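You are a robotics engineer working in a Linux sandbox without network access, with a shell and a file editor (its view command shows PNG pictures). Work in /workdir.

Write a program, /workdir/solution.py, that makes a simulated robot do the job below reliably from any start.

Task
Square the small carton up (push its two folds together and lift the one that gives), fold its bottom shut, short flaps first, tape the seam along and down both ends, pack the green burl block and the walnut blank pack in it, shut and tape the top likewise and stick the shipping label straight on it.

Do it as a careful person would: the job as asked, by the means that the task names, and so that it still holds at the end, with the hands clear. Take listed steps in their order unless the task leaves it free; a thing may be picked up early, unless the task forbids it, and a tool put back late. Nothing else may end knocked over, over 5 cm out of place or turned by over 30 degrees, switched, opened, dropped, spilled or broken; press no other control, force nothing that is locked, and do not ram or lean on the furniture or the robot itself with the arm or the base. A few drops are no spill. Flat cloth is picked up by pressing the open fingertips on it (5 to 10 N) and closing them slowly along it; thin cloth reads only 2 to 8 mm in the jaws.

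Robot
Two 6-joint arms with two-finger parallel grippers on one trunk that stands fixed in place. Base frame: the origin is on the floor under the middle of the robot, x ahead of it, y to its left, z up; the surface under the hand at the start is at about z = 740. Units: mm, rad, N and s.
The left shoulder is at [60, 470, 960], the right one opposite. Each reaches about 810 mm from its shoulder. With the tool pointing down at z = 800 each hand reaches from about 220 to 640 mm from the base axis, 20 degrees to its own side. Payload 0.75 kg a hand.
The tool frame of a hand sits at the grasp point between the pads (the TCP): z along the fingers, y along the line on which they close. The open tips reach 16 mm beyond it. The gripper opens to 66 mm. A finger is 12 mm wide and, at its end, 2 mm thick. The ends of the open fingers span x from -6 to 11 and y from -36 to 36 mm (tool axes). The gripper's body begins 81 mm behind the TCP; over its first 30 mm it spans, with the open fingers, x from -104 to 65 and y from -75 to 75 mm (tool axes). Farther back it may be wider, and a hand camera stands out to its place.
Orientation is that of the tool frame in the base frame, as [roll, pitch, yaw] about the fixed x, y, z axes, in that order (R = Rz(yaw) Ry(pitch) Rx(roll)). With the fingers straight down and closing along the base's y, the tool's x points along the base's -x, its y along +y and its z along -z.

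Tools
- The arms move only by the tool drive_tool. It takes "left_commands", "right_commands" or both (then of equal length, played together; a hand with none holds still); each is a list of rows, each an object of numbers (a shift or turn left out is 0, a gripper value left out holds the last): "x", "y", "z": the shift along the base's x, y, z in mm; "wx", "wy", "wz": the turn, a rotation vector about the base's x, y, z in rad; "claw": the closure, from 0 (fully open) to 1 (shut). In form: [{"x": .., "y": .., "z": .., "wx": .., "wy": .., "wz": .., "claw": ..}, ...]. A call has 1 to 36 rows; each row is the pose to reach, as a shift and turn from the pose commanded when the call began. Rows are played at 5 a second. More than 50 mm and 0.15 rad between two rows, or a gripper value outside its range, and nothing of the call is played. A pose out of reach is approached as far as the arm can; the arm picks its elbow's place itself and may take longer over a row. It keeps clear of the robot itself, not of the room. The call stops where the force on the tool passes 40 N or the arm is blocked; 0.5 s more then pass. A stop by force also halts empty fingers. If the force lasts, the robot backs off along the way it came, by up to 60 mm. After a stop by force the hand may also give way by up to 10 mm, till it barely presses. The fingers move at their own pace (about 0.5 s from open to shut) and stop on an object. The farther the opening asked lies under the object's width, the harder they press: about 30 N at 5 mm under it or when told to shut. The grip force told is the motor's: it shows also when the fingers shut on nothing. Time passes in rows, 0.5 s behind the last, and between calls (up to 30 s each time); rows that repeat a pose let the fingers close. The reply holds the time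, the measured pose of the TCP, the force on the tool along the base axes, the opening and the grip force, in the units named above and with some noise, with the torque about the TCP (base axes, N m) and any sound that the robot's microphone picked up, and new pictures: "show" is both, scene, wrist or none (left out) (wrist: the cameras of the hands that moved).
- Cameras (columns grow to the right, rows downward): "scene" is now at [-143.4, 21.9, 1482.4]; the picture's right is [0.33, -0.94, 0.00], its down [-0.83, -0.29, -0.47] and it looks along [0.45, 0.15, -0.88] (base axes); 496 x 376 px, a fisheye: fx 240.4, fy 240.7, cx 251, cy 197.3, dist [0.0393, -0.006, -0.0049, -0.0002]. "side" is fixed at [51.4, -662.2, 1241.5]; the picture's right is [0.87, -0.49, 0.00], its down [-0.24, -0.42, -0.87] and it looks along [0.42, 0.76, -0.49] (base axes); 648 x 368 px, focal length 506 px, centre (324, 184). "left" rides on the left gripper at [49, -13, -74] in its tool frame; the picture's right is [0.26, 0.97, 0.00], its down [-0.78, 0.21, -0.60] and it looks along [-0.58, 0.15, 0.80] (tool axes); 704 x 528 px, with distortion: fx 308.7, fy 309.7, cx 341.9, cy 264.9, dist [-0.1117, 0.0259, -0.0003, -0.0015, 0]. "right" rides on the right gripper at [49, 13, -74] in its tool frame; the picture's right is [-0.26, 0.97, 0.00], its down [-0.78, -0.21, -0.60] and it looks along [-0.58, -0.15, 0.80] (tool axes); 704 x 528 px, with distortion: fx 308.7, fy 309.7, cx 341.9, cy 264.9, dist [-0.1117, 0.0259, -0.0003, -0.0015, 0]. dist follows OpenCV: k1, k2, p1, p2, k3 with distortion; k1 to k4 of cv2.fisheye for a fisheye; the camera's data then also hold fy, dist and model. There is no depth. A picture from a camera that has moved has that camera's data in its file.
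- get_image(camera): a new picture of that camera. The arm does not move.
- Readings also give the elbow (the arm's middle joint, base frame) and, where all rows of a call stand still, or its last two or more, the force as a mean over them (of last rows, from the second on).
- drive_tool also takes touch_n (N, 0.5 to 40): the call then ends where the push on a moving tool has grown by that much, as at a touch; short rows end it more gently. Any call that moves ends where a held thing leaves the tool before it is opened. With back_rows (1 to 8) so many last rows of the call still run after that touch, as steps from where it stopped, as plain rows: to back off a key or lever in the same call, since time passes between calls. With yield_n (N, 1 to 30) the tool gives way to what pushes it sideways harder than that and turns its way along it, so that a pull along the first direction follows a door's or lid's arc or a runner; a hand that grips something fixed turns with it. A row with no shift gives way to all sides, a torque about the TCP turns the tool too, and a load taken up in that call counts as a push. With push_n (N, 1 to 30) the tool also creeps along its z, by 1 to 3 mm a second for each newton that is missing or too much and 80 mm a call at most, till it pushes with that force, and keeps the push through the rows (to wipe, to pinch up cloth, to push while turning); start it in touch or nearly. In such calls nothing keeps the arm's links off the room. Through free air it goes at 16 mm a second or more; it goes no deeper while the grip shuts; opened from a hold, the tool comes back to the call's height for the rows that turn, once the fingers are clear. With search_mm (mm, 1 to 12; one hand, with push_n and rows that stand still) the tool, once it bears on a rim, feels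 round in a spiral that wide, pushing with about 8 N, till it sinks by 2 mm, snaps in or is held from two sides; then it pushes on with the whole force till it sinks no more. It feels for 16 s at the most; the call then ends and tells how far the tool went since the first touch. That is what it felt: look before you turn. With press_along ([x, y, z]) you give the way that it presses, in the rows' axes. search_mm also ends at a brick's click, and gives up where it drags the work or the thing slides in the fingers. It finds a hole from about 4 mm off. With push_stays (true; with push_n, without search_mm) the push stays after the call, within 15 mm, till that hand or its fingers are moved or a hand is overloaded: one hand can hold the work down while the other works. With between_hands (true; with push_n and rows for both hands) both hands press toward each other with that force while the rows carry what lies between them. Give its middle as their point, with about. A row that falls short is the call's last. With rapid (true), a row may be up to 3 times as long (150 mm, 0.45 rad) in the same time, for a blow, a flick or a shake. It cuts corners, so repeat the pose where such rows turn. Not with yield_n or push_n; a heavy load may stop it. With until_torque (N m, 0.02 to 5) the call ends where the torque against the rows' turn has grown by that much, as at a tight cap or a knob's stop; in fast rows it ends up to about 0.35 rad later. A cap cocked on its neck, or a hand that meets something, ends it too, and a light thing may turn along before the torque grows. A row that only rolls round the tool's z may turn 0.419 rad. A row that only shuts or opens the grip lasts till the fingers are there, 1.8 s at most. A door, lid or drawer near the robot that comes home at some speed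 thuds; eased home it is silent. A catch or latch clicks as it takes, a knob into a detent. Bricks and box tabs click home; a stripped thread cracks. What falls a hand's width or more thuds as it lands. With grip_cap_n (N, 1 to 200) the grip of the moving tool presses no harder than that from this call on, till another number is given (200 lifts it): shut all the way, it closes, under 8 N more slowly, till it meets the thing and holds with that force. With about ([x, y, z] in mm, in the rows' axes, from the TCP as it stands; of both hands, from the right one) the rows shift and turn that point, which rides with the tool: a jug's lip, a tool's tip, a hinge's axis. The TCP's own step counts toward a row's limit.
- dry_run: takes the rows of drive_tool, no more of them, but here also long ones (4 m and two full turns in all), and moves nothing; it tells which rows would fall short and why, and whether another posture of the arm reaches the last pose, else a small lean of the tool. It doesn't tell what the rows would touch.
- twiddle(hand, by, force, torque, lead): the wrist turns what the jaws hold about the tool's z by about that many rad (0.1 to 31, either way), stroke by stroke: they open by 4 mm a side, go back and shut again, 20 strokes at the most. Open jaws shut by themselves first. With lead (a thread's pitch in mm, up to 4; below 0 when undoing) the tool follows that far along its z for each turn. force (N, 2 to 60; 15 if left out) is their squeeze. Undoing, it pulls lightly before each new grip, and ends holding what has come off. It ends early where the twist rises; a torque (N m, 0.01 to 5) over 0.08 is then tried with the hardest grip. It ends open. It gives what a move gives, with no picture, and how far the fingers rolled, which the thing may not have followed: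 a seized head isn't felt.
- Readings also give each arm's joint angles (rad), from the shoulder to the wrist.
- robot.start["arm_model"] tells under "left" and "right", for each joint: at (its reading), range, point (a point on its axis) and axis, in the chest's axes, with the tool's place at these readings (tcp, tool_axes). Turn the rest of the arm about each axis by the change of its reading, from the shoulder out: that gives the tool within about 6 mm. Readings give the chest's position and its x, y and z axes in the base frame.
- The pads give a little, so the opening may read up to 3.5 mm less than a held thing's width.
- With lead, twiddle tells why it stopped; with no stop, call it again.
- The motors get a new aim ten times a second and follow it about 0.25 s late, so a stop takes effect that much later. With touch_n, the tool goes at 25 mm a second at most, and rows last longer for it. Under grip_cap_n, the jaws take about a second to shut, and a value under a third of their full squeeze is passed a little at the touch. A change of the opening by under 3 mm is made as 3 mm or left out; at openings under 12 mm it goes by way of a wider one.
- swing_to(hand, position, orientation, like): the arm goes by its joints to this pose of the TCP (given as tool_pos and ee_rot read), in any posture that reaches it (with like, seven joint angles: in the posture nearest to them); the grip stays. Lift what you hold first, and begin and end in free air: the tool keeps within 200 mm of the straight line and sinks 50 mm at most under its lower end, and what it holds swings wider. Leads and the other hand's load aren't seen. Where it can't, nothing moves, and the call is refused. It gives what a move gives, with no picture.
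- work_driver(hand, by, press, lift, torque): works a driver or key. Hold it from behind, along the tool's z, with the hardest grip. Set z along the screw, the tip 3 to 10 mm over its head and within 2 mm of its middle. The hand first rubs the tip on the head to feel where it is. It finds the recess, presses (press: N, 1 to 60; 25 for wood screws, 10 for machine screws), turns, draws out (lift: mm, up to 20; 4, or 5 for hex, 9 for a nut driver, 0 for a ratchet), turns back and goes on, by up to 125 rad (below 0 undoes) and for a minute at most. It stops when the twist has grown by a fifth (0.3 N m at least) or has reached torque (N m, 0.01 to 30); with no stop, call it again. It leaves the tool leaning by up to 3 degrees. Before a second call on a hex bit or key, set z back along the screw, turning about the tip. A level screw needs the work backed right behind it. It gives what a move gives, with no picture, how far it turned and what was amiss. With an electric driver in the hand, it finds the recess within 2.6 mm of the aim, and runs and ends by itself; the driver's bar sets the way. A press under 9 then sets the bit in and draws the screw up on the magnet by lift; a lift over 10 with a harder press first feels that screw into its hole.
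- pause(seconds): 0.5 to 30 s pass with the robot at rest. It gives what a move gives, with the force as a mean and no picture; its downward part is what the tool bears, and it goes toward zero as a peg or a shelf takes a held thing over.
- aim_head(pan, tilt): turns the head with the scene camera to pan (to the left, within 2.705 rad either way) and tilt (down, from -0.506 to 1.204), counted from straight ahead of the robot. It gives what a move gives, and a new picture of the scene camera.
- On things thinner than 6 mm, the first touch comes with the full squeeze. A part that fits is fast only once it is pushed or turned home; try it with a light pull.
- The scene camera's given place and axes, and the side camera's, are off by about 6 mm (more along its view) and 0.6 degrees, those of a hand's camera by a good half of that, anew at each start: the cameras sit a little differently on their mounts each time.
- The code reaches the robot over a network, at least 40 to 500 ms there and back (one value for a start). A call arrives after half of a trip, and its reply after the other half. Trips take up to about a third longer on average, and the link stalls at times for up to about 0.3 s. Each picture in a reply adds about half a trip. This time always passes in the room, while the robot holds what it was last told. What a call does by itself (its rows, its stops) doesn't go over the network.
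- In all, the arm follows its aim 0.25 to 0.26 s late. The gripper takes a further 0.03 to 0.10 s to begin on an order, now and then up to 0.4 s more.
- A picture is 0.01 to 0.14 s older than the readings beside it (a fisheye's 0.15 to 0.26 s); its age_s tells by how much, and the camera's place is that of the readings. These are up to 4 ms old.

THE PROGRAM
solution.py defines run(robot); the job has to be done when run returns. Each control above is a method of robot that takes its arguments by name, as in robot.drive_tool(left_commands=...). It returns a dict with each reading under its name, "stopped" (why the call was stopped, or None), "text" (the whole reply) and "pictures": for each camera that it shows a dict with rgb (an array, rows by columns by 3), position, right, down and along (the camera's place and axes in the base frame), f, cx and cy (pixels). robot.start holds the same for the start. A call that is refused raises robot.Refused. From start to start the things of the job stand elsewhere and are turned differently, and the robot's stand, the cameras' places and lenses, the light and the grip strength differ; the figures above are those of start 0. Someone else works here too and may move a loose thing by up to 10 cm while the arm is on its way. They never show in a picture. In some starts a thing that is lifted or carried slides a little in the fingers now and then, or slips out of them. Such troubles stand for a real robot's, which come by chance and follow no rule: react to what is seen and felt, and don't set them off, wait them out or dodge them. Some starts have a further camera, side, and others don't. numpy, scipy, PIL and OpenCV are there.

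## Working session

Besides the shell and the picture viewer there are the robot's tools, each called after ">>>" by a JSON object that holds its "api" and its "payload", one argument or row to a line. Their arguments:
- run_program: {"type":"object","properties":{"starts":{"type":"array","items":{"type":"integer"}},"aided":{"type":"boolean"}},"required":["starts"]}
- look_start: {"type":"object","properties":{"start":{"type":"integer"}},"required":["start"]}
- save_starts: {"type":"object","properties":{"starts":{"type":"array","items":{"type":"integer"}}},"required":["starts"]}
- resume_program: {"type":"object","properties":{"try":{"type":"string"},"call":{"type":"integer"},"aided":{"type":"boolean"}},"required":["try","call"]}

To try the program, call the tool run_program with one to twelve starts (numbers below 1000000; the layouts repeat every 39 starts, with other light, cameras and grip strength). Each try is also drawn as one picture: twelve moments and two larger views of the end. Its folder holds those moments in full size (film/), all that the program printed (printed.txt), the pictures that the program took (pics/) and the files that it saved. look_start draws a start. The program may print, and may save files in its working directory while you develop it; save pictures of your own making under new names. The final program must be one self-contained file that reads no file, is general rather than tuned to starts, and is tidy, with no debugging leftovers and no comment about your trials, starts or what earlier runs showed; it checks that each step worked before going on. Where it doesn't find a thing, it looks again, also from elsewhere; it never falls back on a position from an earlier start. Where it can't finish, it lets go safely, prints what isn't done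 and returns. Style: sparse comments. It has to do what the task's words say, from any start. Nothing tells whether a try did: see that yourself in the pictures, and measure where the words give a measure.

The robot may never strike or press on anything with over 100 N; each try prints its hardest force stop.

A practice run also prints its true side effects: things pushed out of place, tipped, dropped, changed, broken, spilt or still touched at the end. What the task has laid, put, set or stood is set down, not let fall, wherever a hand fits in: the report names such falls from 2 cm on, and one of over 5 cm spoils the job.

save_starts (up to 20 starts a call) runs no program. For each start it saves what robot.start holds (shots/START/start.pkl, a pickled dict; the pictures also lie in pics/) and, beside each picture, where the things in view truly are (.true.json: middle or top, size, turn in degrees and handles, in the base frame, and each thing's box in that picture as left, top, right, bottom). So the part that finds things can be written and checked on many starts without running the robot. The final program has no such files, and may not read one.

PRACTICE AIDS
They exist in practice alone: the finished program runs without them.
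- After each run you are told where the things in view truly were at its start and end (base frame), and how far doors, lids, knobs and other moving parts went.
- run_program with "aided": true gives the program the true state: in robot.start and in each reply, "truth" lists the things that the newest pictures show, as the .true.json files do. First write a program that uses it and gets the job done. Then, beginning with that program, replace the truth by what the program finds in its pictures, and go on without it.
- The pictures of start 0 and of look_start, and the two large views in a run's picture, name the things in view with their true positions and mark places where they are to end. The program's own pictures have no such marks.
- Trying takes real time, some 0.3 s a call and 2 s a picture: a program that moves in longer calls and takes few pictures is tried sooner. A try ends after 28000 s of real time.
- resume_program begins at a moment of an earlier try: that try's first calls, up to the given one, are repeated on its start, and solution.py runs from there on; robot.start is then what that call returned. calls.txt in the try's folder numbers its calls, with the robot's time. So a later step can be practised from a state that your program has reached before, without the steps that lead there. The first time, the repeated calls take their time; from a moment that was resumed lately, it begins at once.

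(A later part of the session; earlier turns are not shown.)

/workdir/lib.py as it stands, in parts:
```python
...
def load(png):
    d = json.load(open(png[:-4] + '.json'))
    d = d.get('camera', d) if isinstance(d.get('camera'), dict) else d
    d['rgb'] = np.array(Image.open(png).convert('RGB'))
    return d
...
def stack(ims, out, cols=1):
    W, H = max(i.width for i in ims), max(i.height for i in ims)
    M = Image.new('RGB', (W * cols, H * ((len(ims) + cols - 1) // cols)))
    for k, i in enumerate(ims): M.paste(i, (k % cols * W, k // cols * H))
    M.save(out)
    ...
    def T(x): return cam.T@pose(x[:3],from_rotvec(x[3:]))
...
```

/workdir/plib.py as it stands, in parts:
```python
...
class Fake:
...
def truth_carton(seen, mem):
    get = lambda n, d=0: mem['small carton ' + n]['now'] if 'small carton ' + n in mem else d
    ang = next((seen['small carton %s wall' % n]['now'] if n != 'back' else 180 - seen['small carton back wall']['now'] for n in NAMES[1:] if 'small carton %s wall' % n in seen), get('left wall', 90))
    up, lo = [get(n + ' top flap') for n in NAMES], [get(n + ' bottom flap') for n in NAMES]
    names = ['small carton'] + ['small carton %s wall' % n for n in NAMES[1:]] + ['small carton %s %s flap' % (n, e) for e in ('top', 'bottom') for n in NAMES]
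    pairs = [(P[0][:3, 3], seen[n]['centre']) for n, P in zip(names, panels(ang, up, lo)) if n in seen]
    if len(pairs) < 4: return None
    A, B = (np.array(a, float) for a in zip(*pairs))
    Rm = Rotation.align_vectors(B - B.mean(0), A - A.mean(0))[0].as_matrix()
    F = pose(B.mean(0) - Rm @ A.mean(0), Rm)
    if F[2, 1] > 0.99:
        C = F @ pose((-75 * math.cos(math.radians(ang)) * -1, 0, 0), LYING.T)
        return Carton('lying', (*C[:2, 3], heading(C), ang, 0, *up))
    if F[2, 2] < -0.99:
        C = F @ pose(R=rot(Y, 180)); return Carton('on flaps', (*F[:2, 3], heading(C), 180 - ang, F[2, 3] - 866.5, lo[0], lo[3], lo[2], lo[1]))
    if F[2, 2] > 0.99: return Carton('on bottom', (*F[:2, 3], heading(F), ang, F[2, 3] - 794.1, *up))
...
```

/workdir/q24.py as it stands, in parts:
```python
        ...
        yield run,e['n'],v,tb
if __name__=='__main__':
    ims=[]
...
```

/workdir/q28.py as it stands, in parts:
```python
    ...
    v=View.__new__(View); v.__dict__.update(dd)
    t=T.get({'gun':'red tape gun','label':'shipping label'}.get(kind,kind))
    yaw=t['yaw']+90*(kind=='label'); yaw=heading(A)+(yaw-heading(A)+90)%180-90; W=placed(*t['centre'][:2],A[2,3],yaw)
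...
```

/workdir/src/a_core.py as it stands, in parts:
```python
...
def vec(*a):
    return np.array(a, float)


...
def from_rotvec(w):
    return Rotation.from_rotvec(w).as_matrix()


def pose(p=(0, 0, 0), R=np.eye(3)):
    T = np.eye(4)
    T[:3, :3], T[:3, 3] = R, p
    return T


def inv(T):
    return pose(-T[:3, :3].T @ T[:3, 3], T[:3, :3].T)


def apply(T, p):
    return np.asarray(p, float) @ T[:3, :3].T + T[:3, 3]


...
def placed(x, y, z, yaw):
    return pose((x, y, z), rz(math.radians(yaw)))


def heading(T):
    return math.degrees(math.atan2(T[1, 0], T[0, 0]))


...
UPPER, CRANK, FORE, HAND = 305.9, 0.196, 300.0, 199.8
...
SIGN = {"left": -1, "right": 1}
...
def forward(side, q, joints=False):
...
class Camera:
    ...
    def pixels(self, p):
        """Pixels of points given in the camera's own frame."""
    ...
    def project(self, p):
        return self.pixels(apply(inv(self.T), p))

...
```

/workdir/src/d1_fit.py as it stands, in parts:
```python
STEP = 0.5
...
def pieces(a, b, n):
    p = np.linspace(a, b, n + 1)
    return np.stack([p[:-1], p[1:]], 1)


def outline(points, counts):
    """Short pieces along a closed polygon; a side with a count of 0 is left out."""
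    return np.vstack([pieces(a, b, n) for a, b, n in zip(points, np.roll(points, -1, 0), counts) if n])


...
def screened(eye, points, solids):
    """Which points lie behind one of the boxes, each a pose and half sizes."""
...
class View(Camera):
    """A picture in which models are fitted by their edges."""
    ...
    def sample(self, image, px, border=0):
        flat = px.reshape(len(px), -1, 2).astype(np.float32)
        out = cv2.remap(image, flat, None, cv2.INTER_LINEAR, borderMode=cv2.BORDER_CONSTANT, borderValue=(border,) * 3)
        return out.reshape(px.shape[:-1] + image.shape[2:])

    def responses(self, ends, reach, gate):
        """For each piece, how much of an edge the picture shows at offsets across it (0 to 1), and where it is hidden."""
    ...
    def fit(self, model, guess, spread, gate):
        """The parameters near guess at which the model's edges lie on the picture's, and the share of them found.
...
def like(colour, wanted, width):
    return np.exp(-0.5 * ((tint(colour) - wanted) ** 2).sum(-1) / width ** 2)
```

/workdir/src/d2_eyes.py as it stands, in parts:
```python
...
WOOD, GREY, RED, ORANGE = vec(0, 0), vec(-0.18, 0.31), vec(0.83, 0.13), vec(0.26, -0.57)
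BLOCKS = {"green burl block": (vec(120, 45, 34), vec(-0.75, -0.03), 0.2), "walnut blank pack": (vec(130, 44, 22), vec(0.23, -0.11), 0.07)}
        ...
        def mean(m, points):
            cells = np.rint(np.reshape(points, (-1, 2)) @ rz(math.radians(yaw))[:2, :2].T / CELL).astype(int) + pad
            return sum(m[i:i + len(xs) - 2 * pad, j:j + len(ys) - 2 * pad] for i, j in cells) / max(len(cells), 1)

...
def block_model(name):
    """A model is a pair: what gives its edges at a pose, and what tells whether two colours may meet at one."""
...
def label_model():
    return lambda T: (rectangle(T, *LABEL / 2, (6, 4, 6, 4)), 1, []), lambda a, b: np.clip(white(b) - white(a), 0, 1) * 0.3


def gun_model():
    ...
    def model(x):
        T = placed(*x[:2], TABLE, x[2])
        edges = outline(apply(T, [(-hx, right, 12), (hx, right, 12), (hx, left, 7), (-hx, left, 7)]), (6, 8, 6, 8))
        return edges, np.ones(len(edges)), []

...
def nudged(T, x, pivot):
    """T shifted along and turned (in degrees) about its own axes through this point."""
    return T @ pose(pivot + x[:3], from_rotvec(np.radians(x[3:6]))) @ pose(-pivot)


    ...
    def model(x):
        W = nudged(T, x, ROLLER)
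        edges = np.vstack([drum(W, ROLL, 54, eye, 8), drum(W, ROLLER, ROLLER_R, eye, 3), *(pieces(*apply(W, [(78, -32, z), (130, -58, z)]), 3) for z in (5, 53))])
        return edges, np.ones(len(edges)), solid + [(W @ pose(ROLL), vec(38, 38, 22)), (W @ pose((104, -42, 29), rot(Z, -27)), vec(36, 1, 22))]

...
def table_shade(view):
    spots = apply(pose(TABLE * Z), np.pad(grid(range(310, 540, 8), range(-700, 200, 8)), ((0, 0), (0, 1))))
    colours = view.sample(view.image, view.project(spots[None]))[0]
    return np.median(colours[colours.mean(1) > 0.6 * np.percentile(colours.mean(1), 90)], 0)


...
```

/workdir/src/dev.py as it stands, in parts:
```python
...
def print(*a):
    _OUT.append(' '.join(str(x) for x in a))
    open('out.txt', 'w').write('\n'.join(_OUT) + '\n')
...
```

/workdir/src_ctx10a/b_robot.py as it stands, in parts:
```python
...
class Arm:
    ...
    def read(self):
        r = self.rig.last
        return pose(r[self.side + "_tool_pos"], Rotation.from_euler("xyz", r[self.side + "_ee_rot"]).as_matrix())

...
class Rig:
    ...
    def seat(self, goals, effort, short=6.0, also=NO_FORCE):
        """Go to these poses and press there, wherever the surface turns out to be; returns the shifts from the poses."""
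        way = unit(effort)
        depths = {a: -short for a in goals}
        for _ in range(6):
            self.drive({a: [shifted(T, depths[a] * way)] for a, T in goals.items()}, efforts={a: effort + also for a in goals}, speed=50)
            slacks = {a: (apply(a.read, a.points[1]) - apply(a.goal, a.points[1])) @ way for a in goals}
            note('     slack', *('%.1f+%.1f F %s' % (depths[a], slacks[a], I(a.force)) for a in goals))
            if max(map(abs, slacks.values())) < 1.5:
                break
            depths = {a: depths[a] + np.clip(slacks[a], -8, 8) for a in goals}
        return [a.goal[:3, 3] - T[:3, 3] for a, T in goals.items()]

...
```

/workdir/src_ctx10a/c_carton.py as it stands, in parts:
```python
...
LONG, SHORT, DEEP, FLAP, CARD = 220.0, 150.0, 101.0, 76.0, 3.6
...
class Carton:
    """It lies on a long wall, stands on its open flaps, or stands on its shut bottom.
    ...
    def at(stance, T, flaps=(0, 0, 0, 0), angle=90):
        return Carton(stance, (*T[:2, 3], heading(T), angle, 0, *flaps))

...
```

```bash
cd /workdir && cat > q30.py <<'E'
from plib import *
def flat_edges(T):
    hx, left, right = DEEP / 2 + FLAP, LONG / 2, -LONG / 2 - SHORT
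    return outline(apply(T, [(-hx, right, 12), (hx, right, 12), (hx, left, 7), (-hx, left, 7)]), (6, 8, 6, 8))
d=sorted(glob.glob('runs/081*'))[int(sys.argv[1])]
data,base,label,gun,blocks,truth=pickle.load(open(d+'/cal.pkl','rb'))
ims=[]
for side,vw,q,dd in data:
    v=View.__new__(View); v.__dict__.update(dd)
    rgb=v.rgb.copy(); rgb[v.hidden>0]//=2; rgb[v.hidden>0,2]+=60
    im=Image.fromarray(rgb); dr=ImageDraw.Draw(im)
    for a,b in v.project(flat_edges(base)): dr.line([*(a*.8+b*.2),*(a*.2+b*.8)],fill=(0,255,255))
    dr.text((3,3),'%s %s'%(side,vw),fill=(255,0,0))
    ims.append(im)
W=Image.new('RGB',(352*4,264*3))
for k,im in enumerate(ims): W.paste(im,(352*(k%4),264*(k//4)))
W.save('v/cal.png'); print(d,len(data))
E
python3 q30.py 1
```

```text
runs/081_start3 12
```

View /workdir/v/cal.png

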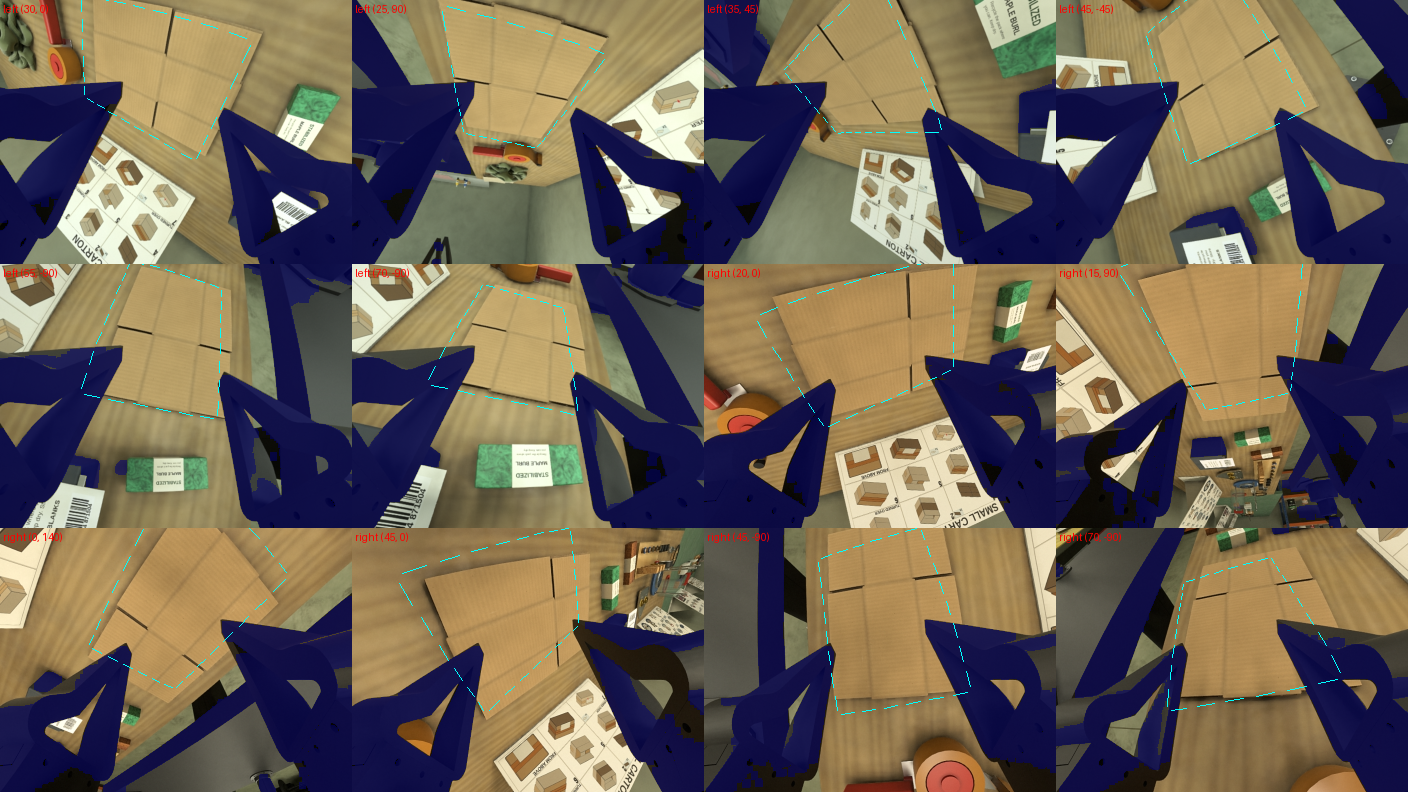

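```bash
cd /workdir && cat lib.py | head -20; cat > q31.py <<'E'
from plib import *
from scipy.optimize import least_squares
def flat_model():
    hx, left, right, slot = DEEP / 2 + FLAP, LONG / 2, -LONG / 2 - SHORT, LONG / 2 - SHORT
    def edges(T):
        return outline(apply(T, [(-hx, right, 12), (hx, right, 12), (hx, left, 7), (-hx, left, 7)]), (8, 12, 8, 12)), 1, []
    return edges, lambda a, b: like(b, WOOD, 0.1) * (b.mean(-1) > a.mean(-1)) * 1.5
def offset(x): return pose(x[:3], from_rotvec(np.radians(x[3:])))
def coarse(v, base, pivot):
    m=flat_model(); E=m[0](base)[0]
    cam=lambda x: nudged(v.T,x,pivot)
    x,found=v.fit(lambda x:(apply(v.T@inv(cam(x)),E),1,[]),np.zeros(6),(6,6,6,3,3,3),m[1])
    return cam(x),found
def marks(v, model, T, reach=3):
    edges,w,solids=model[0](T)
    edges=edges[(np.broadcast_to(w,len(edges))>0)&~screened(v.T[:3,3],edges.mean(1),solids)&(apply(inv(v.T),edges)[...,2].min(1)>60)]
    if not len(edges): return np.zeros((0,8))
    ends=v.project(edges); r,hid,n=v.responses(ends,reach,model[1])
    r=r*~hid.any(1,keepdims=True)*np.exp(-0.5*(np.linspace(-1,1,r.shape[1]))**2*0.5)
    k=r.argmax(1); d=k*STEP-reach
    out=np.column_stack([edges.mean(1),v.project(edges.mean(1))+n*d[:,None],n,r.max(1)*np.clip(np.linalg.norm(ends[:,1]-ends[:,0],axis=1)/10,0,1)])
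    return out[out[:,7]>0.3]
def resid(cam,v,M):
    return ((v.pixels(apply(inv(cam),M[:,:3]))-M[:,3:5])*M[:,5:7]).sum(1)*M[:,7]
def load(d):
    data,base,label,gun,blocks,truth=pickle.load(open(d+'/cal.pkl','rb'))
    est=dict(flat=base,label=label,gun=gun,**blocks); tru={}
    for k,n,o in (('flat','small carton',90),('label','shipping label',90),('gun','red tape gun',0),*((b,b,0) for b in blocks)):
        t=truth.get(n); A=est[k]
        tru[k]=A if t is None else placed(*t['centre'][:2],A[2,3],heading(A)+(t['yaw']+o-heading(A)+90)%180-90)
    views=[]
    for side,vw,q,dd in data:
        v=View.__new__(View); v.__dict__.update(dd); v.side,v.vw,v.q,v.mount=side,vw,q,inv(forward(side,q))@v.T; views.append(v)
    return views,est,tru
def world(W):
    box=Carton.at('lying',W['flat'],angle=2)
    return [(flat_model(),W['flat']),(label_model(),W['label']),(gun_model(),W['gun'])]+[(block_model(b),W[b]) for b in BLOCKS]
PRI=vec(1.5,1.5,1.5,3,3,3,2,2,3,.35,.35,.35)
def camx(v,x): return forward(v.side,v.q+np.radians(x[:6]))@v.mount@offset(x[6:12])
if __name__=='__main__':
  for d in sorted(glob.glob('runs/081*')):
    views,est,tru=load(d); W=tru if len(sys.argv)>1 else est
    for side in SIGN:
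        V=[v for v in views if v.side==side]; t0=time.time()
        for v in V:
            v.T,v.found=coarse(v,W['flat'],apply(inv(v.mount),(0,0,-HAND))); v.M=marks(v,flat_model(),W['flat'],2)
        x=np.zeros(12)
        for it in range(3):
            x=least_squares(lambda x:np.concatenate([resid(camx(v,x),v,v.M) for v in V]+[x/PRI]),x,loss='soft_l1' if it==0 else 'cauchy').x
            rms=[np.sqrt(np.mean(resid(camx(v,x),v,v.M)**2)) for v in V]
            if it!=1: print(d[-7:],side,x.round(1),' '.join('%d/%.1f'%(len(v.M),r) for v,r in zip(V,rms)), ' '.join('%.1f'%v.found for v in V) if it==0 else '%.1fs'%(time.time()-t0))
            for v in V:
                v.T=camx(v,x); v.M=np.vstack([marks(v,m,T) for m,T in world(W)])
E
python3 q31.py t; python3 q31.py
```

```text
import json, pickle, glob, sys
exec(open('/workdir/src/a_core.py').read())
from scipy.optimize import least_squares
from PIL import Image, ImageDraw
np.set_printoptions(precision=1, suppress=True, linewidth=200)
def load(png):
    d = json.load(open(png[:-4] + '.json'))
    d = d.get('camera', d) if isinstance(d.get('camera'), dict) else d
    d['rgb'] = np.array(Image.open(png).convert('RGB'))
    return d
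def ortho(cam, T, u0, u1, v0, v1, s=2.0, grid=20):
    us, vs = np.arange(u0, u1, 1 / s), np.arange(v1, v0, -1 / s)
    U, V = np.meshgrid(us, vs)
    px = cam.project(apply(T, np.stack([U, V, 0 * U], -1))).astype(np.float32)
    im = Image.fromarray(cv2.remap(cam.rgb, px[..., 0], px[..., 1], cv2.INTER_CUBIC))
    d = ImageDraw.Draw(im)
    if grid:
        for u in range(int(math.ceil(u0 / grid)) * grid, int(u1), grid):
            for v in range(int(math.ceil(v0 / grid)) * grid, int(v1), grid):
                x, y = (u - u0) * s, (v1 - v) * s
start22 left [-0.8  0.3 -0.2  2.   1.5 -2.1 -1.7  2.9 -2.1 -0.3 -0.2 -0.1] 26/0.5 28/0.6 32/0.6 22/0.7 37/0.6 37/0.5 0.8 0.8 0.8 0.8 0.7 0.8
start22 left [-0.8  0.8 -0.9  1.9  1.7 -2.1 -2.6  4.3 -0.5 -0.1 -0.2 -0.1] 66/0.8 54/0.8 41/0.9 40/1.0 53/0.8 82/0.8 1.5s
start22 right [ 1.9 -1.6  3.1 -4.5 -4.4 -2.7 -0.2  5.  -6.3  0.1  0.5  0.2] 25/0.7 25/0.8 26/1.4 26/0.6 23/0.6 33/1.2 0.9 0.8 0.7 0.9 0.7 0.8
start22 right [ 2.1 -1.3  2.2 -4.7 -3.9 -2.2  3.4  4.5 -4.7  0.2  0.2  0.1] 72/0.7 65/0.6 44/1.0 72/0.7 39/0.9 37/1.4 1.5s
_start3 left [-0.3 -0.8  1.3  1.9 -2.3 -4.  -1.   3.4 -2.7 -0.3  0.1  0.1] 28/0.8 31/0.5 29/1.1 28/0.6 29/0.7 31/0.6 0.7 0.8 0.7 0.8 0.7 0.8
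_start3 left [-0.2 -0.5  0.8  1.9 -2.2 -3.7  0.4  5.9  0.4  0.  -0.1 -0.1] 73/0.9 59/0.8 40/0.7 47/0.9 50/0.8 68/0.7 1.5s
_start3 right [ 2.   0.6 -0.6 -5.7  0.3 -1.4 -1.3  0.4 -7.1  0.2 -0.1 -0. ] 27/0.6 26/0.5 28/0.8 34/0.6 22/0.8 30/0.6 0.8 0.9 0.8 0.9 0.8 0.9
_start3 right [ 2.   0.8 -0.8 -5.8  0.3 -1.3  0.6 -0.2 -7.1  0.1 -0.3 -0.2] 72/0.6 75/0.4 47/0.7 77/0.6 39/0.7 48/0.6 1.4s
_start9 left [ 0.5 -0.   0.2 -0.3 -2.1  0.9  1.7  3.5 -2.  -0.1 -0.4 -0.3] 27/0.5 30/0.8 32/0.6 23/0.9 32/0.7 34/0.6 0.8 0.8 0.9 0.8 0.8 0.8
_start9 left [ 0.6 -0.2  0.4 -0.1 -2.3  0.1  2.7  1.   1.2 -0.3 -0.1 -1. ] 58/0.8 58/0.9 63/0.7 79/0.7 58/1.0 49/0.8 1.4s
_start9 right [-0.5 -0.8  1.1  2.  -1.5 -0.2 -0.5  7.5 -0.4  0.6  0.4  0.3] 31/0.8 21/0.8 21/0.7 28/0.8 31/0.6 30/0.9 0.8 0.8 0.7 0.8 0.8 0.8
_start9 right [-0.5 -0.3  0.5  1.9 -1.1 -0.5  1.2  4.8 -1.6  0.2  0.1  0. ] 83/0.6 70/0.5 46/0.6 93/0.6 38/1.0 65/0.8 1.4s
start22 left [-0.9  0.1 -0.   2.   1.4 -2.  -1.8  2.6 -1.2 -0.2 -0.3 -0.1] 26/0.5 28/0.6 32/0.6 22/0.7 37/0.6 37/0.6 0.8 0.8 0.8 0.8 0.7 0.8
start22 left [-0.9  0.9 -1.   2.   1.6 -2.4 -2.5  4.4 -0.2 -0.1 -0.1 -0. ] 66/0.8 55/0.9 41/1.0 40/1.0 53/0.9 81/0.8 1.5s
start22 right [ 2.  -1.5  2.7 -4.5 -4.3 -2.8 -0.3  4.7 -5.6  0.1  0.5  0.2] 25/0.7 25/0.8 26/1.4 26/0.6 23/0.5 33/1.0 0.9 0.8 0.7 0.9 0.7 0.8
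start22 right [ 2.  -1.6  2.5 -4.6 -4.  -2.2  2.1  4.5 -2.3  0.3  0.3  0.1] 73/0.7 65/0.6 44/0.8 73/0.6 38/0.7 36/1.2 1.4s
_start3 left [-0.4 -0.7  1.   1.9 -2.4 -3.9 -0.7  2.9 -1.2 -0.3  0.   0.1] 28/0.8 31/0.6 29/0.8 28/0.6 29/0.7 31/0.6 0.7 0.8 0.7 0.8 0.8 0.8
_start3 left [-0.4 -0.3  0.5  1.9 -2.2 -3.9  0.1  6.1 -1.2 -0.  -0.  -0. ] 75/0.8 59/0.6 41/0.7 47/0.7 50/0.7 67/0.6 1.4s
_start3 right [ 1.7  0.7 -1.  -5.8  0.5 -1.8 -1.9  0.  -5.5  0.3 -0.1 -0. ] 27/0.6 26/0.6 28/0.9 34/0.6 22/0.8 30/0.6 0.8 0.9 0.8 0.8 0.8 0.8
_start3 right [ 1.8  1.  -1.2 -5.8  0.5 -1.7 -1.  -0.6 -5.9  0.1 -0.2 -0.1] 73/0.6 74/0.4 47/0.7 78/0.6 39/0.6 48/0.7 1.4s
_start9 left [ 0.3 -0.3  0.3 -0.3 -2.3  1.5  0.5  1.3  0.3 -0.2 -0.3 -0.3] 27/0.5 30/0.8 32/0.5 23/1.1 31/0.6 34/0.7 0.8 0.8 0.9 0.8 0.7 0.7
_start9 left [ 0.3 -0.5  0.6 -0.1 -2.5  0.8  0.8  0.9  2.7 -0.1 -0.3 -0.2] 60/0.7 58/0.9 63/0.5 79/0.7 55/0.9 48/0.7 1.3s
_start9 right [-0.6 -0.1  0.2  1.9 -1.2 -1.4 -1.7  6.  -1.6  0.4  0.3  0.2] 31/0.8 21/0.8 21/0.7 28/0.6 31/0.6 30/0.5 0.7 0.8 0.7 0.8 0.8 0.8
_start9 right [-0.7  0.1 -0.1  1.9 -1.  -0.7  0.5  5.2 -0.7  0.2  0.1  0.1] 81/0.8 68/0.4 46/0.5 94/0.6 38/0.7 63/0.7 1.4s
```

```bash
cd /workdir && ls shots | wc -l; cat > q32.py <<'E'
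from plib import *
acc={}
xs=np.linspace(-1.15,1.15,700); ys=np.linspace(-0.6,0.85,441)
N=np.stack([*np.meshgrid(xs,ys),np.ones((441,700))],-1)
for s in sorted(os.listdir('shots')) if 'os' in dir() else [p.split('/')[1] for p in glob.glob('shots/*/')]:
    st=pickle.load(open(f'shots/{s}/start.pkl','rb'))
    for side in SIGN:
        v=View(st['pictures'][side]); px=v.pixels(N*((1 if side=='left' else -1),1,1))
        im=v.sample(v.image,px)
        dark=(im.mean(2)<0.45)
        acc.setdefault('m',[]).append(dark); acc.setdefault('i',[]).append(im)
m=np.mean(acc['m'],0); 
out=np.vstack([np.clip(acc['i'][0]*160*1.6,0,255),np.dstack([m*255,m*255,(m>0.5)*255])]).astype(np.uint8)
im=Image.fromarray(out); dr=ImageDraw.Draw(im)
st=pickle.load(open('shots/3/start.pkl','rb')); rig=Rig(Fake(st)); v=View(st['pictures']['left']); Mo=inv(rig.left.read)@v.T; print(np.round(Mo,3).tolist())
for p in [(x,y,z) for x in (-6,6) for y in (-33,33) for z in (16,0,-30)]:
    c=apply(inv(Mo),p); u=(c[0]/c[2]+1.15)/2.3*699; w=(c[1]/c[2]+0.6)/1.45*440+441
    dr.ellipse([u-2,w-2,u+2,w+2],fill=(255,0,0) if p[0]>0 else (0,200,0))
im.save('v/f.png')
E
python3 q32.py
```

```text
39
[[0.255, -0.777, -0.576, 49.681], [0.967, 0.204, 0.153, -13.532], [-0.001, -0.595, 0.803, -73.791], [0.0, 0.0, 0.0, 1.0]]
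```

View /workdir/v/f.png

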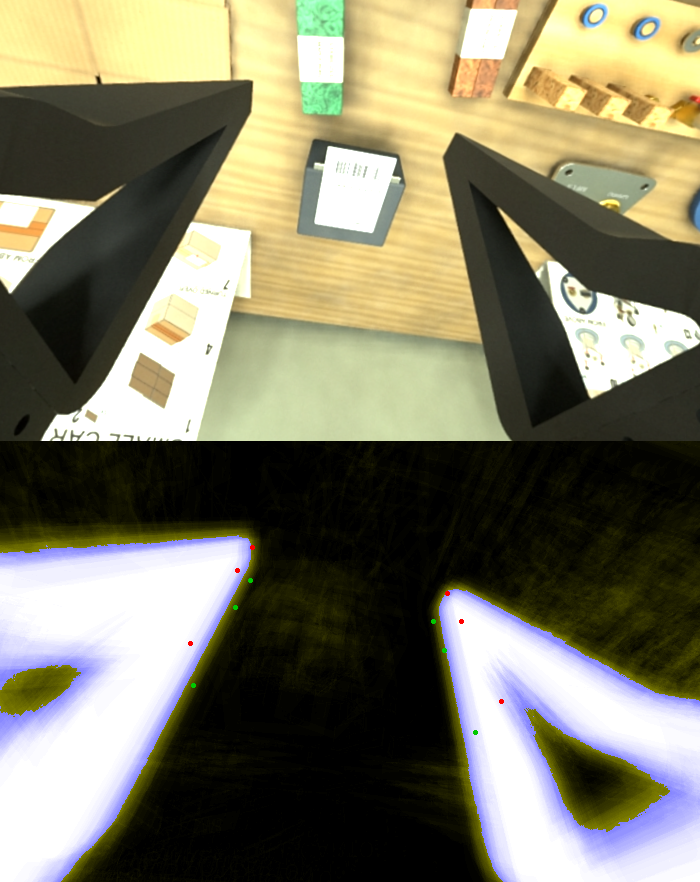

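```bash
cd /workdir && cat > q33.py <<'E'
from plib import *
from q31 import marks,resid,offset
V=[]
for s in [p.split('/')[1] for p in glob.glob('shots/*/')]:
    st=pickle.load(open(f'shots/{s}/start.pkl','rb')); rig=Rig(Fake(st))
    for a in (rig.left,rig.right):
        picture=st['pictures'][a.side]
        half = {k: picture[k] / 2 - 0.25 * (k[0] == "c") for k in ("f", "fy", "cx", "cy")}
        v = View({**picture, **half, "rgb": cv2.resize(picture["rgb"], None, fx=0.5, fy=0.5, interpolation=cv2.INTER_AREA)})
        v.image/=table_shade(v); v.T=v.T0=inv(a.read)@v.T; v.name=(s,a.side); V.append(v)
def model(p):
    def edges(T):
        out=[]
        for s in (1,-1):
            pts=np.array([(p[0],33,-45),(p[1],33,16),(p[2],p[3],16),(p[4],p[5],-25)])*(1,s,1)
            e=outline(pts,(8,1,8,0)); out.append(e if s>0 else e[:,::-1])
        return np.vstack(out),1,[]
    return edges, lambda a,b: (np.minimum(a.mean(-1),b.mean(-1))<0.45)*(np.maximum(a.mean(-1),b.mean(-1))>0.4)*0.3
p=vec(-5,-5,7,35,25,55)
for it in range(3):
    m=model(p); E=m[0](None)[0]; F=[]
    for v in V:
        v.T=v.T0
        v.x,f=v.fit(lambda x:(apply(v.T0@inv(v.T0@offset(x)),E),1,[]),np.zeros(6),(2,2,3,.35,.35,.35),m[1]) if it else (np.zeros(6),0)
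        v.T=v.T0@offset(v.x); v.M=marks(v,m,None,3 if it else 25); v.idx=np.linalg.norm(v.M[:,None,:3]-E.mean(1),axis=2).argmin(1); F.append(f)
    Xs=np.array([v.x for v in V]); mean=Xs.mean(0)
    def res(p):
        E=model(p)[0](None)[0].mean(1)
        return np.concatenate([resid(v.T0@offset(v.x-mean),v,np.column_stack([E[v.idx],v.M[:,3:]])) for v in V])
    p=least_squares(res,p,loss='soft_l1').x
    print(p.round(2).tolist(),'mean',mean.round(2),'sd',Xs.std(0).round(2).tolist(),'found',np.percentile(F,(0,10,50)).round(2).tolist(),'res',np.median(np.abs(res(p))).round(2))
print({v.name:v.x.round(1).tolist() for v in V if v.name[0] in('3','22','9')})
E
python3 q33.py
```

```text
[-11.91, -1.59, 9.28, 34.15, 15.17, 87.49] mean [0. 0. 0. 0. 0. 0.] sd [0.0, 0.0, 0.0, 0.0, 0.0, 0.0] found [0.0, 0.0, 0.0] res 2.74
[-11.41, -0.95, 9.06, 32.42, 18.15, 55.06] mean [ 0.6 -0.9  2.   0.2  0.  -0. ] sd [2.27, 1.47, 3.25, 0.14, 0.53, 0.64] found [0.2, 0.49, 0.56] res 1.02
[-11.47, -1.14, 9.94, 31.96, 20.12, 43.8] mean [ 0.7 -0.1 -0.4 -0.2  0.1  0. ] sd [2.31, 1.78, 3.97, 0.18, 0.62, 0.57] found [0.62, 0.72, 0.76] res 0.83
{('3', 'left'): [1.7, 3.4, 2.5, -0.3, -0.8, -0.6], ('3', 'right'): [-2.8, -1.4, -5.6, 0.0, 0.4, 0.5], ('9', 'left'): [2.3, -0.0, 4.2, -0.1, -0.8, -0.9], ('9', 'right'): [-1.1, 2.1, 1.9, -0.2, 0.9, 0.5], ('22', 'left'): [-0.2, 0.9, 4.4, -0.2, -1.0, -0.6], ('22', 'right'): [0.0, 0.0, -0.3, -0.2, 0.7, 0.7]}
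```

```bash
cd /workdir && python3 - <<'E'
s=open('q33.py').read()
s=s.replace('''def model(p):
    def edges(T):
        out=[]
        for s in (1,-1):
            pts=np.array([(p[0],33,-45),(p[1],33,16),(p[2],p[3],16),(p[4],p[5],-25)])*(1,s,1)
            e=outline(pts,(8,1,8,0)); out.append(e if s>0 else e[:,::-1])
        return np.vstack(out),1,[]''','''def model(p,sg=1):
    def edges(T):
        out=[]
        for s,a in ((1,p[:4]),(-1,p[4:])):
            out+=[pieces((a[0],33*s*sg,-40),(a[1],33*s*sg,12),6),pieces((a[2],38*s*sg,10),(a[3],52*s*sg,-20),6)]
        return np.vstack(out),1,[]''')
s=s.replace("p=vec(-5,-5,7,35,25,55)","p=vec(-5,-5,10,22,-5,-5,10,22)").replace("range(3):\n    m=model(p); E=m[0](None)[0]; F=[]\n    for v in V:\n","range(6):\n    F=[]\n    for v in V:\n        m=model(p,SIGN[v.name[1]]); E=m[0](None)[0]\n")
s=s.replace("E[v.idx],v.M","E[v.idx]*(1,SIGN[v.name[1]],1),v.M").replace("if it else (np","if it>1 else (np").replace("3 if it else 25","(30,15,3)[min(it,2)]")
s+='''
ims=[]
for v in V[:4]:
    im=Image.fromarray(v.rgb); dr=ImageDraw.Draw(im)
    for a,b in v.project(model(p,SIGN[v.name[1]])[0](None)[0]): dr.line([*(a*.8+b*.2),*(a*.2+b*.8)],fill=(0,255,255))
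    ims.append(np.array(im))
Image.fromarray(np.hstack(ims)).save('v/f.png')
'''
open('q33.py','w').write(s)
E
python3 q33.py
```

```text
[-5.26, -1.96, 10.36, 15.88, -11.56, -2.83, 10.4, 15.92] mean [0. 0. 0. 0. 0. 0.] sd [0.0, 0.0, 0.0, 0.0, 0.0, 0.0] found [0.0, 0.0, 0.0] res 2.79
[-5.31, -1.56, 10.35, 16.06, -13.11, -2.29, 10.41, 16.05] mean [0. 0. 0. 0. 0. 0.] sd [0.0, 0.0, 0.0, 0.0, 0.0, 0.0] found [0.0, 0.0, 0.0] res 2.71
[-5.75, -1.58, 10.25, 15.9, -13.19, -2.26, 10.25, 15.99] mean [ 0.7 -0.1  0.  -0.   0.   0. ] sd [1.61, 1.83, 3.74, 0.14, 0.21, 0.16] found [0.83, 0.89, 0.9] res 0.72
[-5.72, -1.63, 10.26, 15.89, -13.16, -2.26, 10.23, 16.02] mean [ 0.7 -0.   0.1  0.   0.   0. ] sd [1.61, 1.84, 3.73, 0.14, 0.2, 0.16] found [0.83, 0.89, 0.9] res 0.7
[-5.65, -1.68, 10.27, 15.88, -13.15, -2.24, 10.22, 16.04] mean [ 0.7 -0.   0.1  0.   0.   0. ] sd [1.6, 1.84, 3.74, 0.14, 0.21, 0.16] found [0.83, 0.89, 0.9] res 0.69
[-5.72, -1.67, 10.27, 15.88, -13.14, -2.23, 10.21, 16.05] mean [ 0.7 -0.   0.   0.   0.   0. ] sd [1.6, 1.84, 3.74, 0.14, 0.21, 0.17] found [0.83, 0.89, 0.9] res 0.68
{('3', 'left'): [-0.8, 3.7, 2.5, -0.1, 0.1, -0.2], ('3', 'right'): [-1.2, -1.9, -4.7, 0.0, -0.2, 0.0], ('9', 'left'): [0.6, -0.3, 4.6, -0.1, -0.1, -0.1], ('9', 'right'): [1.3, 2.4, 1.8, -0.1, -0.0, 0.0], ('22', 'left'): [-1.8, 1.0, 4.7, 0.0, -0.4, 0.2], ('22', 'right'): [1.9, 0.4, -0.4, -0.0, 0.0, 0.2]}
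```

View /workdir/v/f.png

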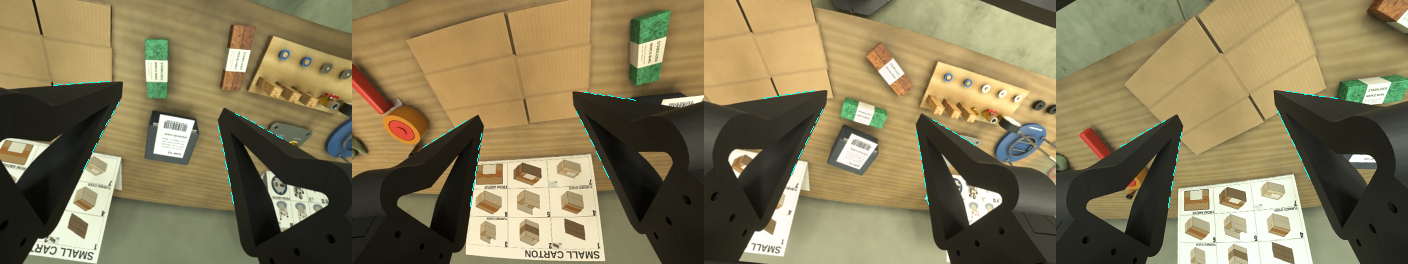

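```bash
cd /workdir && cat > q34.py <<'E'
from q31 import *
def finger_model(side):
    def edges(T):
        lines = [(((x, 33 * s, -40), (-2, 33 * s, 12)), ((10.2, 38 * s, 10), (16, 52 * s, -20))) for s, x in ((SIGN[side], -5.7), (-SIGN[side], -13.1))]
        return apply(T, np.vstack([pieces(*line, 6) for pair in lines for line in pair])), 1, []
    return edges, lambda a, b: (np.minimum(a.mean(-1), b.mean(-1)) < 0.45) * (np.maximum(a.mean(-1), b.mean(-1)) > 0.4) * 0.3
def gravity(side,q):
    def U(q):
        T,e,w=forward(side,q,True); return 0.8*e[2]*0.67+0.7*(e[2]+w[2])/2+0.9*(w+T[:3,2]*90)[2]
    return vec(*((U(q+d)-U(q))/1e-4 for d in np.eye(6)*1e-4))*9.81/1000
def tool(side,q,x,g):
    return pose(x[12:15])@forward(side,q+np.radians(x[:6]-x[15:21]*np.tanh(g/0.05)-x[21:27]*g))
def cam(v,x): return tool(v.side,v.q,x,v.g)@v.mount@offset(x[6:12])
def solve(V,pri,x=None):
    use=pri>0
    def full(y):
        x=np.zeros(27); x[use]=y*pri[use]; return x
    f=lambda y:np.concatenate([resid(cam(v,full(y)),v,v.M) for v in V]+[resid(v.mount@offset(full(y)[6:12]),v,v.F) for v in V]+[y])
    r=least_squares(f,np.zeros(use.sum()) if x is None else x[use]/pri[use],loss='soft_l1' if x is None else 'cauchy',f_scale=0.7)
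    return full(r.x),r.cost
def P(base=0,play=0,flex=0): return np.r_[PRI,np.broadcast_to(base,3),np.broadcast_to(play,6),np.broadcast_to(flex,6)]
if __name__=='__main__':
  S=[]
  for d in sorted(glob.glob('runs/081*')):
    views,est,W=load(d)
    for side in SIGN:
        V=[v for v in views if v.side==side]; m=finger_model(side)
        for v in V:
            v.g=gravity(side,v.q)
            v.T,v.found=coarse(v,W['flat'],apply(inv(v.mount),(0,0,-HAND))); v.M=marks(v,flat_model(),W['flat'],2)
            v.T=v.mount; x,f=v.fit(lambda x:m[0](v.mount@inv(v.mount@offset(x))),np.zeros(6),(2,2,3,.35,.35,.35),m[1]); v.T=v.mount@offset(x); v.F=marks(v,m,np.eye(4),2)
        x=None
        for it in range(3):
            x,c=solve(V,P(4,0.4,0.2),x)
            for v in V: v.T=cam(v,x); v.M=np.vstack([marks(v,m,T) for m,T in world(W)])
        S.append((d,side,V,x))
        print(d[-7:],side)
        for name,p in (('offs',P()),('base',P(4)),('play',P(0,0.4)),('flex',P(0,0,vec(.2,.2,.2,.5,.5,.5))),('all',P(4,.4,.2))):
            y,c=solve(V,p,x); print('  %s %.0f'%(name,c),y[:6].round(1),y[6:9].round(1),y[12:][p[12:]>0].round(1))
  for d,side,V,x in S:
      for v in V: v.image=v.rgb=v.hidden=None
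  pickle.dump([(d,s,[v.__dict__ for v in V],x) for d,s,V,x in S],open('/tmp/S.pkl','wb'))
E
python3 q34.py
```

```text
start22 left
  offs 56 [-0.7  0.9 -1.1  1.8  1.7 -2.1] [-2.1  2.8 -0. ] []
  base 52 [-0.2 -0.  -0.3  1.9  1.4 -1.6] [-2.2  0.7  6.5] [ 7.1  7.4 -0.9]
  play 56 [-0.7  0.8 -1.1  1.7  1.7 -2. ] [-2.3  2.9 -0. ] [-0.   0.  -0.  -0.   0.1  0. ]
  flex 53 [-0.9  2.9 -0.3  1.9  2.3 -1.8] [-0.4  2.9 -0.2] [-0.  -0.2 -0.4  0.1  0.2  0. ]
  all 51 [-0.5  1.6 -0.1  1.9  1.9 -1.5] [-1.1  1.3  4.6] [ 4.2  5.8  0.2  0.   0.  -0.  -0.   0.1 -0.   0.  -0.1 -0.3  0.  -0.   0. ]
start22 right
  offs 55 [ 2.2 -1.3  2.1 -4.8 -3.8 -2. ] [ 5.5  4.  -5. ] []
  base 43 [ 0.6  0.6 -1.3 -4.8 -2.4 -3. ] [ 3.9  0.7 -1.6] [-20.1   6.7  -1.1]
  play 54 [ 2.2 -1.3  2.  -4.8 -3.6 -1.9] [ 5.3  3.6 -4.3] [ 0.  -0.   0.   0.1  0.1  0. ]
  flex 53 [ 2.2 -1.4  1.7 -4.8 -3.3 -1.8] [ 4.7  3.6 -2.9] [-0.   0.   0.1  0.4  0.6  0. ]
  all 41 [ 0.6  2.  -1.1 -4.8 -2.3 -3.1] [ 5.1  0.3 -0.1] [-22.1   6.2   1.   -0.    0.   -0.    0.1   0.1   0.   -0.   -0.2  -0.2  -0.    0.    0. ]
_start3 left
  offs 48 [-0.2 -0.3  0.6  1.9 -2.2 -3.6] [ 0.6  6.3 -0.2] []
  base 46 [-0.5  0.1 -0.1  1.7 -2.1 -4. ] [0.2 5.8 0.1] [-6.1 -0.  -0.2]
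  play 48 [-0.2 -0.3  0.5  1.8 -2.2 -3.6] [ 0.6  6.3 -0.2] [ 0. -0.  0. -0. -0.  0.]
  flex 48 [-0.2 -0.4  0.6  1.9 -2.2 -3.7] [ 0.7  6.3 -0.2] [ 0.   0.  -0.   0.1 -0.   0. ]
  all 46 [-0.5  0.2 -0.1  1.7 -2.1 -4. ] [0.2 5.8 0.2] [-6.4  0.  -0.2  0.   0.  -0.  -0.   0.  -0.   0.  -0.   0.   0.  -0.   0. ]
_start3 right
  offs 40 [ 1.9  0.6 -0.6 -5.8  0.3 -1.6] [-1.  -0.3 -6.2] []
  base 39 [ 1.6  1.  -0.8 -5.8  0.3 -2.1] [-1.   0.4 -7.3] [-1.7  3.   0.6]
  play 39 [ 1.9  0.6 -0.7 -5.6  0.4 -1.6] [-1.3 -0.6 -6.2] [-0.   0.  -0.   0.2  0.   0. ]
  flex 38 [ 1.7  0.8 -0.3 -5.5  0.8 -1.8] [-1.  -1.  -5.1] [ 0.  -0.  -0.2  0.9  0.5  0. ]
  all 38 [ 1.2  1.3 -1.  -5.5  0.6 -2.3] [-1.4 -0.5 -6.6] [-3.1  4.4  1.1 -0.   0.  -0.  -0.   0.  -0.   0.  -0.  -0.1  1.2  0.1  0. ]
_start9 left
  offs 56 [ 0.6 -0.3  0.5 -0.1 -2.3  1.6] [3.3 0.9 1.5] []
  base 49 [ 0.4 -0.2 -0.3 -0.2 -2.3  1. ] [ 0.9 -1.1  7.6] [-7.4  5.6 -0.8]
  play 56 [ 0.6 -0.3  0.5 -0.  -2.3  1.4] [3.3 0.9 1.5] [-0.  -0.   0.   0.  -0.1  0. ]
  flex 55 [ 0.7 -0.9  0.2 -0.1 -2.5  1.4] [2.8 0.9 1.7] [ 0.   0.   0.1  0.1 -0.2  0. ]
  all 49 [ 0.5 -0.1 -0.5 -0.3 -2.3  1.1] [ 0.7 -1.4  8.6] [-7.   6.8 -0.5  0.  -0.  -0.   0.   0.   0.  -0.  -0.   0.1  0.  -0.   0. ]
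_start9 right
  offs 44 [-0.5 -0.4  0.5  1.9 -1.2 -0.6] [ 0.9  4.9 -1. ] []
  base 41 [-1.2  0.   0.   1.8 -1.  -1. ] [1.3 4.7 0.1] [-6.2  5.5  1.1]
  play 43 [-0.4 -0.4  0.5  1.8 -1.2 -0.5] [ 1.2  5.2 -0.8] [-0.  -0.   0.  -0.1  0.   0. ]
  flex 43 [-0.4 -0.7  0.7  1.8 -1.2 -0.4] [ 1.5  5.5 -0.5] [ 0.   0.  -0.  -0.3  0.2  0. ]
  all 41 [-1.3  0.   0.2  1.8 -1.  -1.1] [ 1.3  4.6 -0. ] [-6.3  5.8  0.8  0.   0.   0.  -0.  -0.1 -0.   0.  -0.  -0.  -0.1  0.1  0. ]
```

```bash
cd /workdir && python3 - <<'E'
s=open('q34.py').read()
s=s.replace("            v.T=v.mount; x,f","            hid=v.hidden; v.hidden=hid*0; v.T=v.mount; x,f").replace("np.eye(4),2)\n","np.eye(4),2); v.hidden=hid\n")
s=s.replace("(('offs',P()),('base',P(4)),('play',P(0,0.4)),('flex',P(0,0,vec(.2,.2,.2,.5,.5,.5))),('all',P(4,.4,.2)))","(('offs',P()),('base',P(4)),('play',P(0,0.6)),('flex',P(0,0,vec(.2,.2,.2,.5,.5,.5))))")
open('q34.py','w').write(s)
E
python3 q34.py; python3 - <<'E'
import pickle,numpy as np
for s in (3,22,9):
    st=pickle.load(open(f'/workdir/shots/{s}/start.pkl','rb'))
    m=st['arm_model']['right']; print(s,st['chest position'],[j['point'] for j in (m['joints'] if 'joints' in m else m)][:2])
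E
```

```text
start22 left
  offs 63 [-1.  -0.   0.   2.1  1.5 -2.4] [-1.8  1.1  5. ] []
  base 55 [-0.1  0.  -0.2  1.9  1.5 -1.3] [-1.5  1.1  5.1] [ 7.9  6.2 -1.1]
  play 63 [-1.  -0.   0.   2.1  1.5 -2.4] [-1.8  1.1  5. ] [-0. -0.  0. -0. -0.  0.]
  flex 59 [-1.1  1.8  1.5  2.4  2.2 -2.1] [-1.5  1.   5.1] [ 0.  -0.2 -0.6  1.   0.2  0. ]
start22 right
  offs 68 [ 2.1 -1.9  2.3 -4.9 -3.7 -2.4] [ 1.   0.6 -0.9] []
  base 50 [ 1.  -0.  -0.9 -4.8 -2.4 -3. ] [ 1.6  0.6 -0.5] [-17.5   3.3  -3.2]
  play 63 [ 2.3 -1.7  1.7 -4.9 -3.  -1.8] [ 0.9  0.5 -0.6] [-0.  -0.1  0.1  0.2  0.4  0. ]
  flex 61 [ 2.  -2.   1.9 -4.6 -3.  -2.2] [ 1.1  0.7 -0.5] [ 0.   0.  -0.   1.3  1.2  0. ]
_start3 left
  offs 61 [-0.2 -1.   1.4  2.  -2.4 -4. ] [-0.2  4.   2.4] []
  base 58 [-0.6  0.2 -0.2  1.8 -2.2 -4.3] [-0.2  3.7  2.5] [-8.6  2.   2. ]
  play 61 [-0.3 -0.9  1.3  2.  -2.4 -4.1] [-0.2  4.   2.4] [ 0.  -0.1  0.1 -0.  -0.   0. ]
  flex 61 [-0.3 -1.8  1.7  2.1 -2.3 -4.1] [-0.1  3.9  2.4] [ 0.   0.1 -0.1  0.1 -0.   0. ]
_start3 right
  offs 46 [ 1.9  0.4 -0.6 -5.8  0.4 -1.7] [-1.2 -1.2 -5.7] []
  base 45 [ 1.7  0.9 -1.  -5.8  0.4 -1.9] [-1.1 -1.3 -5.6] [-2.4  1.   1.4]
  play 45 [ 1.9  0.4 -0.6 -5.6  0.4 -1.6] [-1.2 -1.2 -5.7] [ 0.   0.1 -0.1  0.2  0.   0. ]
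  flex 44 [ 1.8  0.8 -0.5 -5.5  0.7 -1.8] [-1.2 -1.2 -5.5] [-0.  -0.  -0.1  0.8  0.4  0. ]
_start9 left
  offs 61 [ 0.5 -1.   1.2 -0.1 -2.5  1. ] [ 1.2 -0.2  4.4] []
  base 55 [ 0.3 -0.2 -0.2 -0.3 -2.2  0.9] [ 1.1 -0.5  4.5] [-7.1  2.3 -1.7]
  play 61 [ 0.5 -0.9  1.2  0.  -2.5  0.9] [ 1.2 -0.2  4.4] [-0.  -0.1  0.1 -0.  -0.1  0. ]
  flex 60 [ 0.6 -1.8  1.   0.  -2.7  0.9] [ 1.1 -0.2  4.4] [ 0.   0.1  0.1  0.2 -0.1  0. ]
_start9 right
  offs 54 [-0.6 -1.2  1.2  1.9 -1.3 -0.4] [0.7 2.8 1.8] []
  base 48 [-1.   0.1 -0.2  1.9 -1.  -0.7] [0.9 2.6 2.1] [-7.5  2.1  1.7]
  play 53 [-0.6 -1.1  1.   1.8 -1.3 -0.3] [0.7 2.8 1.9] [-0.  -0.1  0.1 -0.   0.   0. ]
  flex 50 [-0.8 -1.5  2.2  2.1 -0.7 -0.6] [1.  2.7 2. ] [ 0.   0.1 -0.5  0.4  1.   0. ]Traceback (most recent call last):
  File "<stdin>", line 4, in <module>
TypeError: string indices must be integers, not 'str'
```

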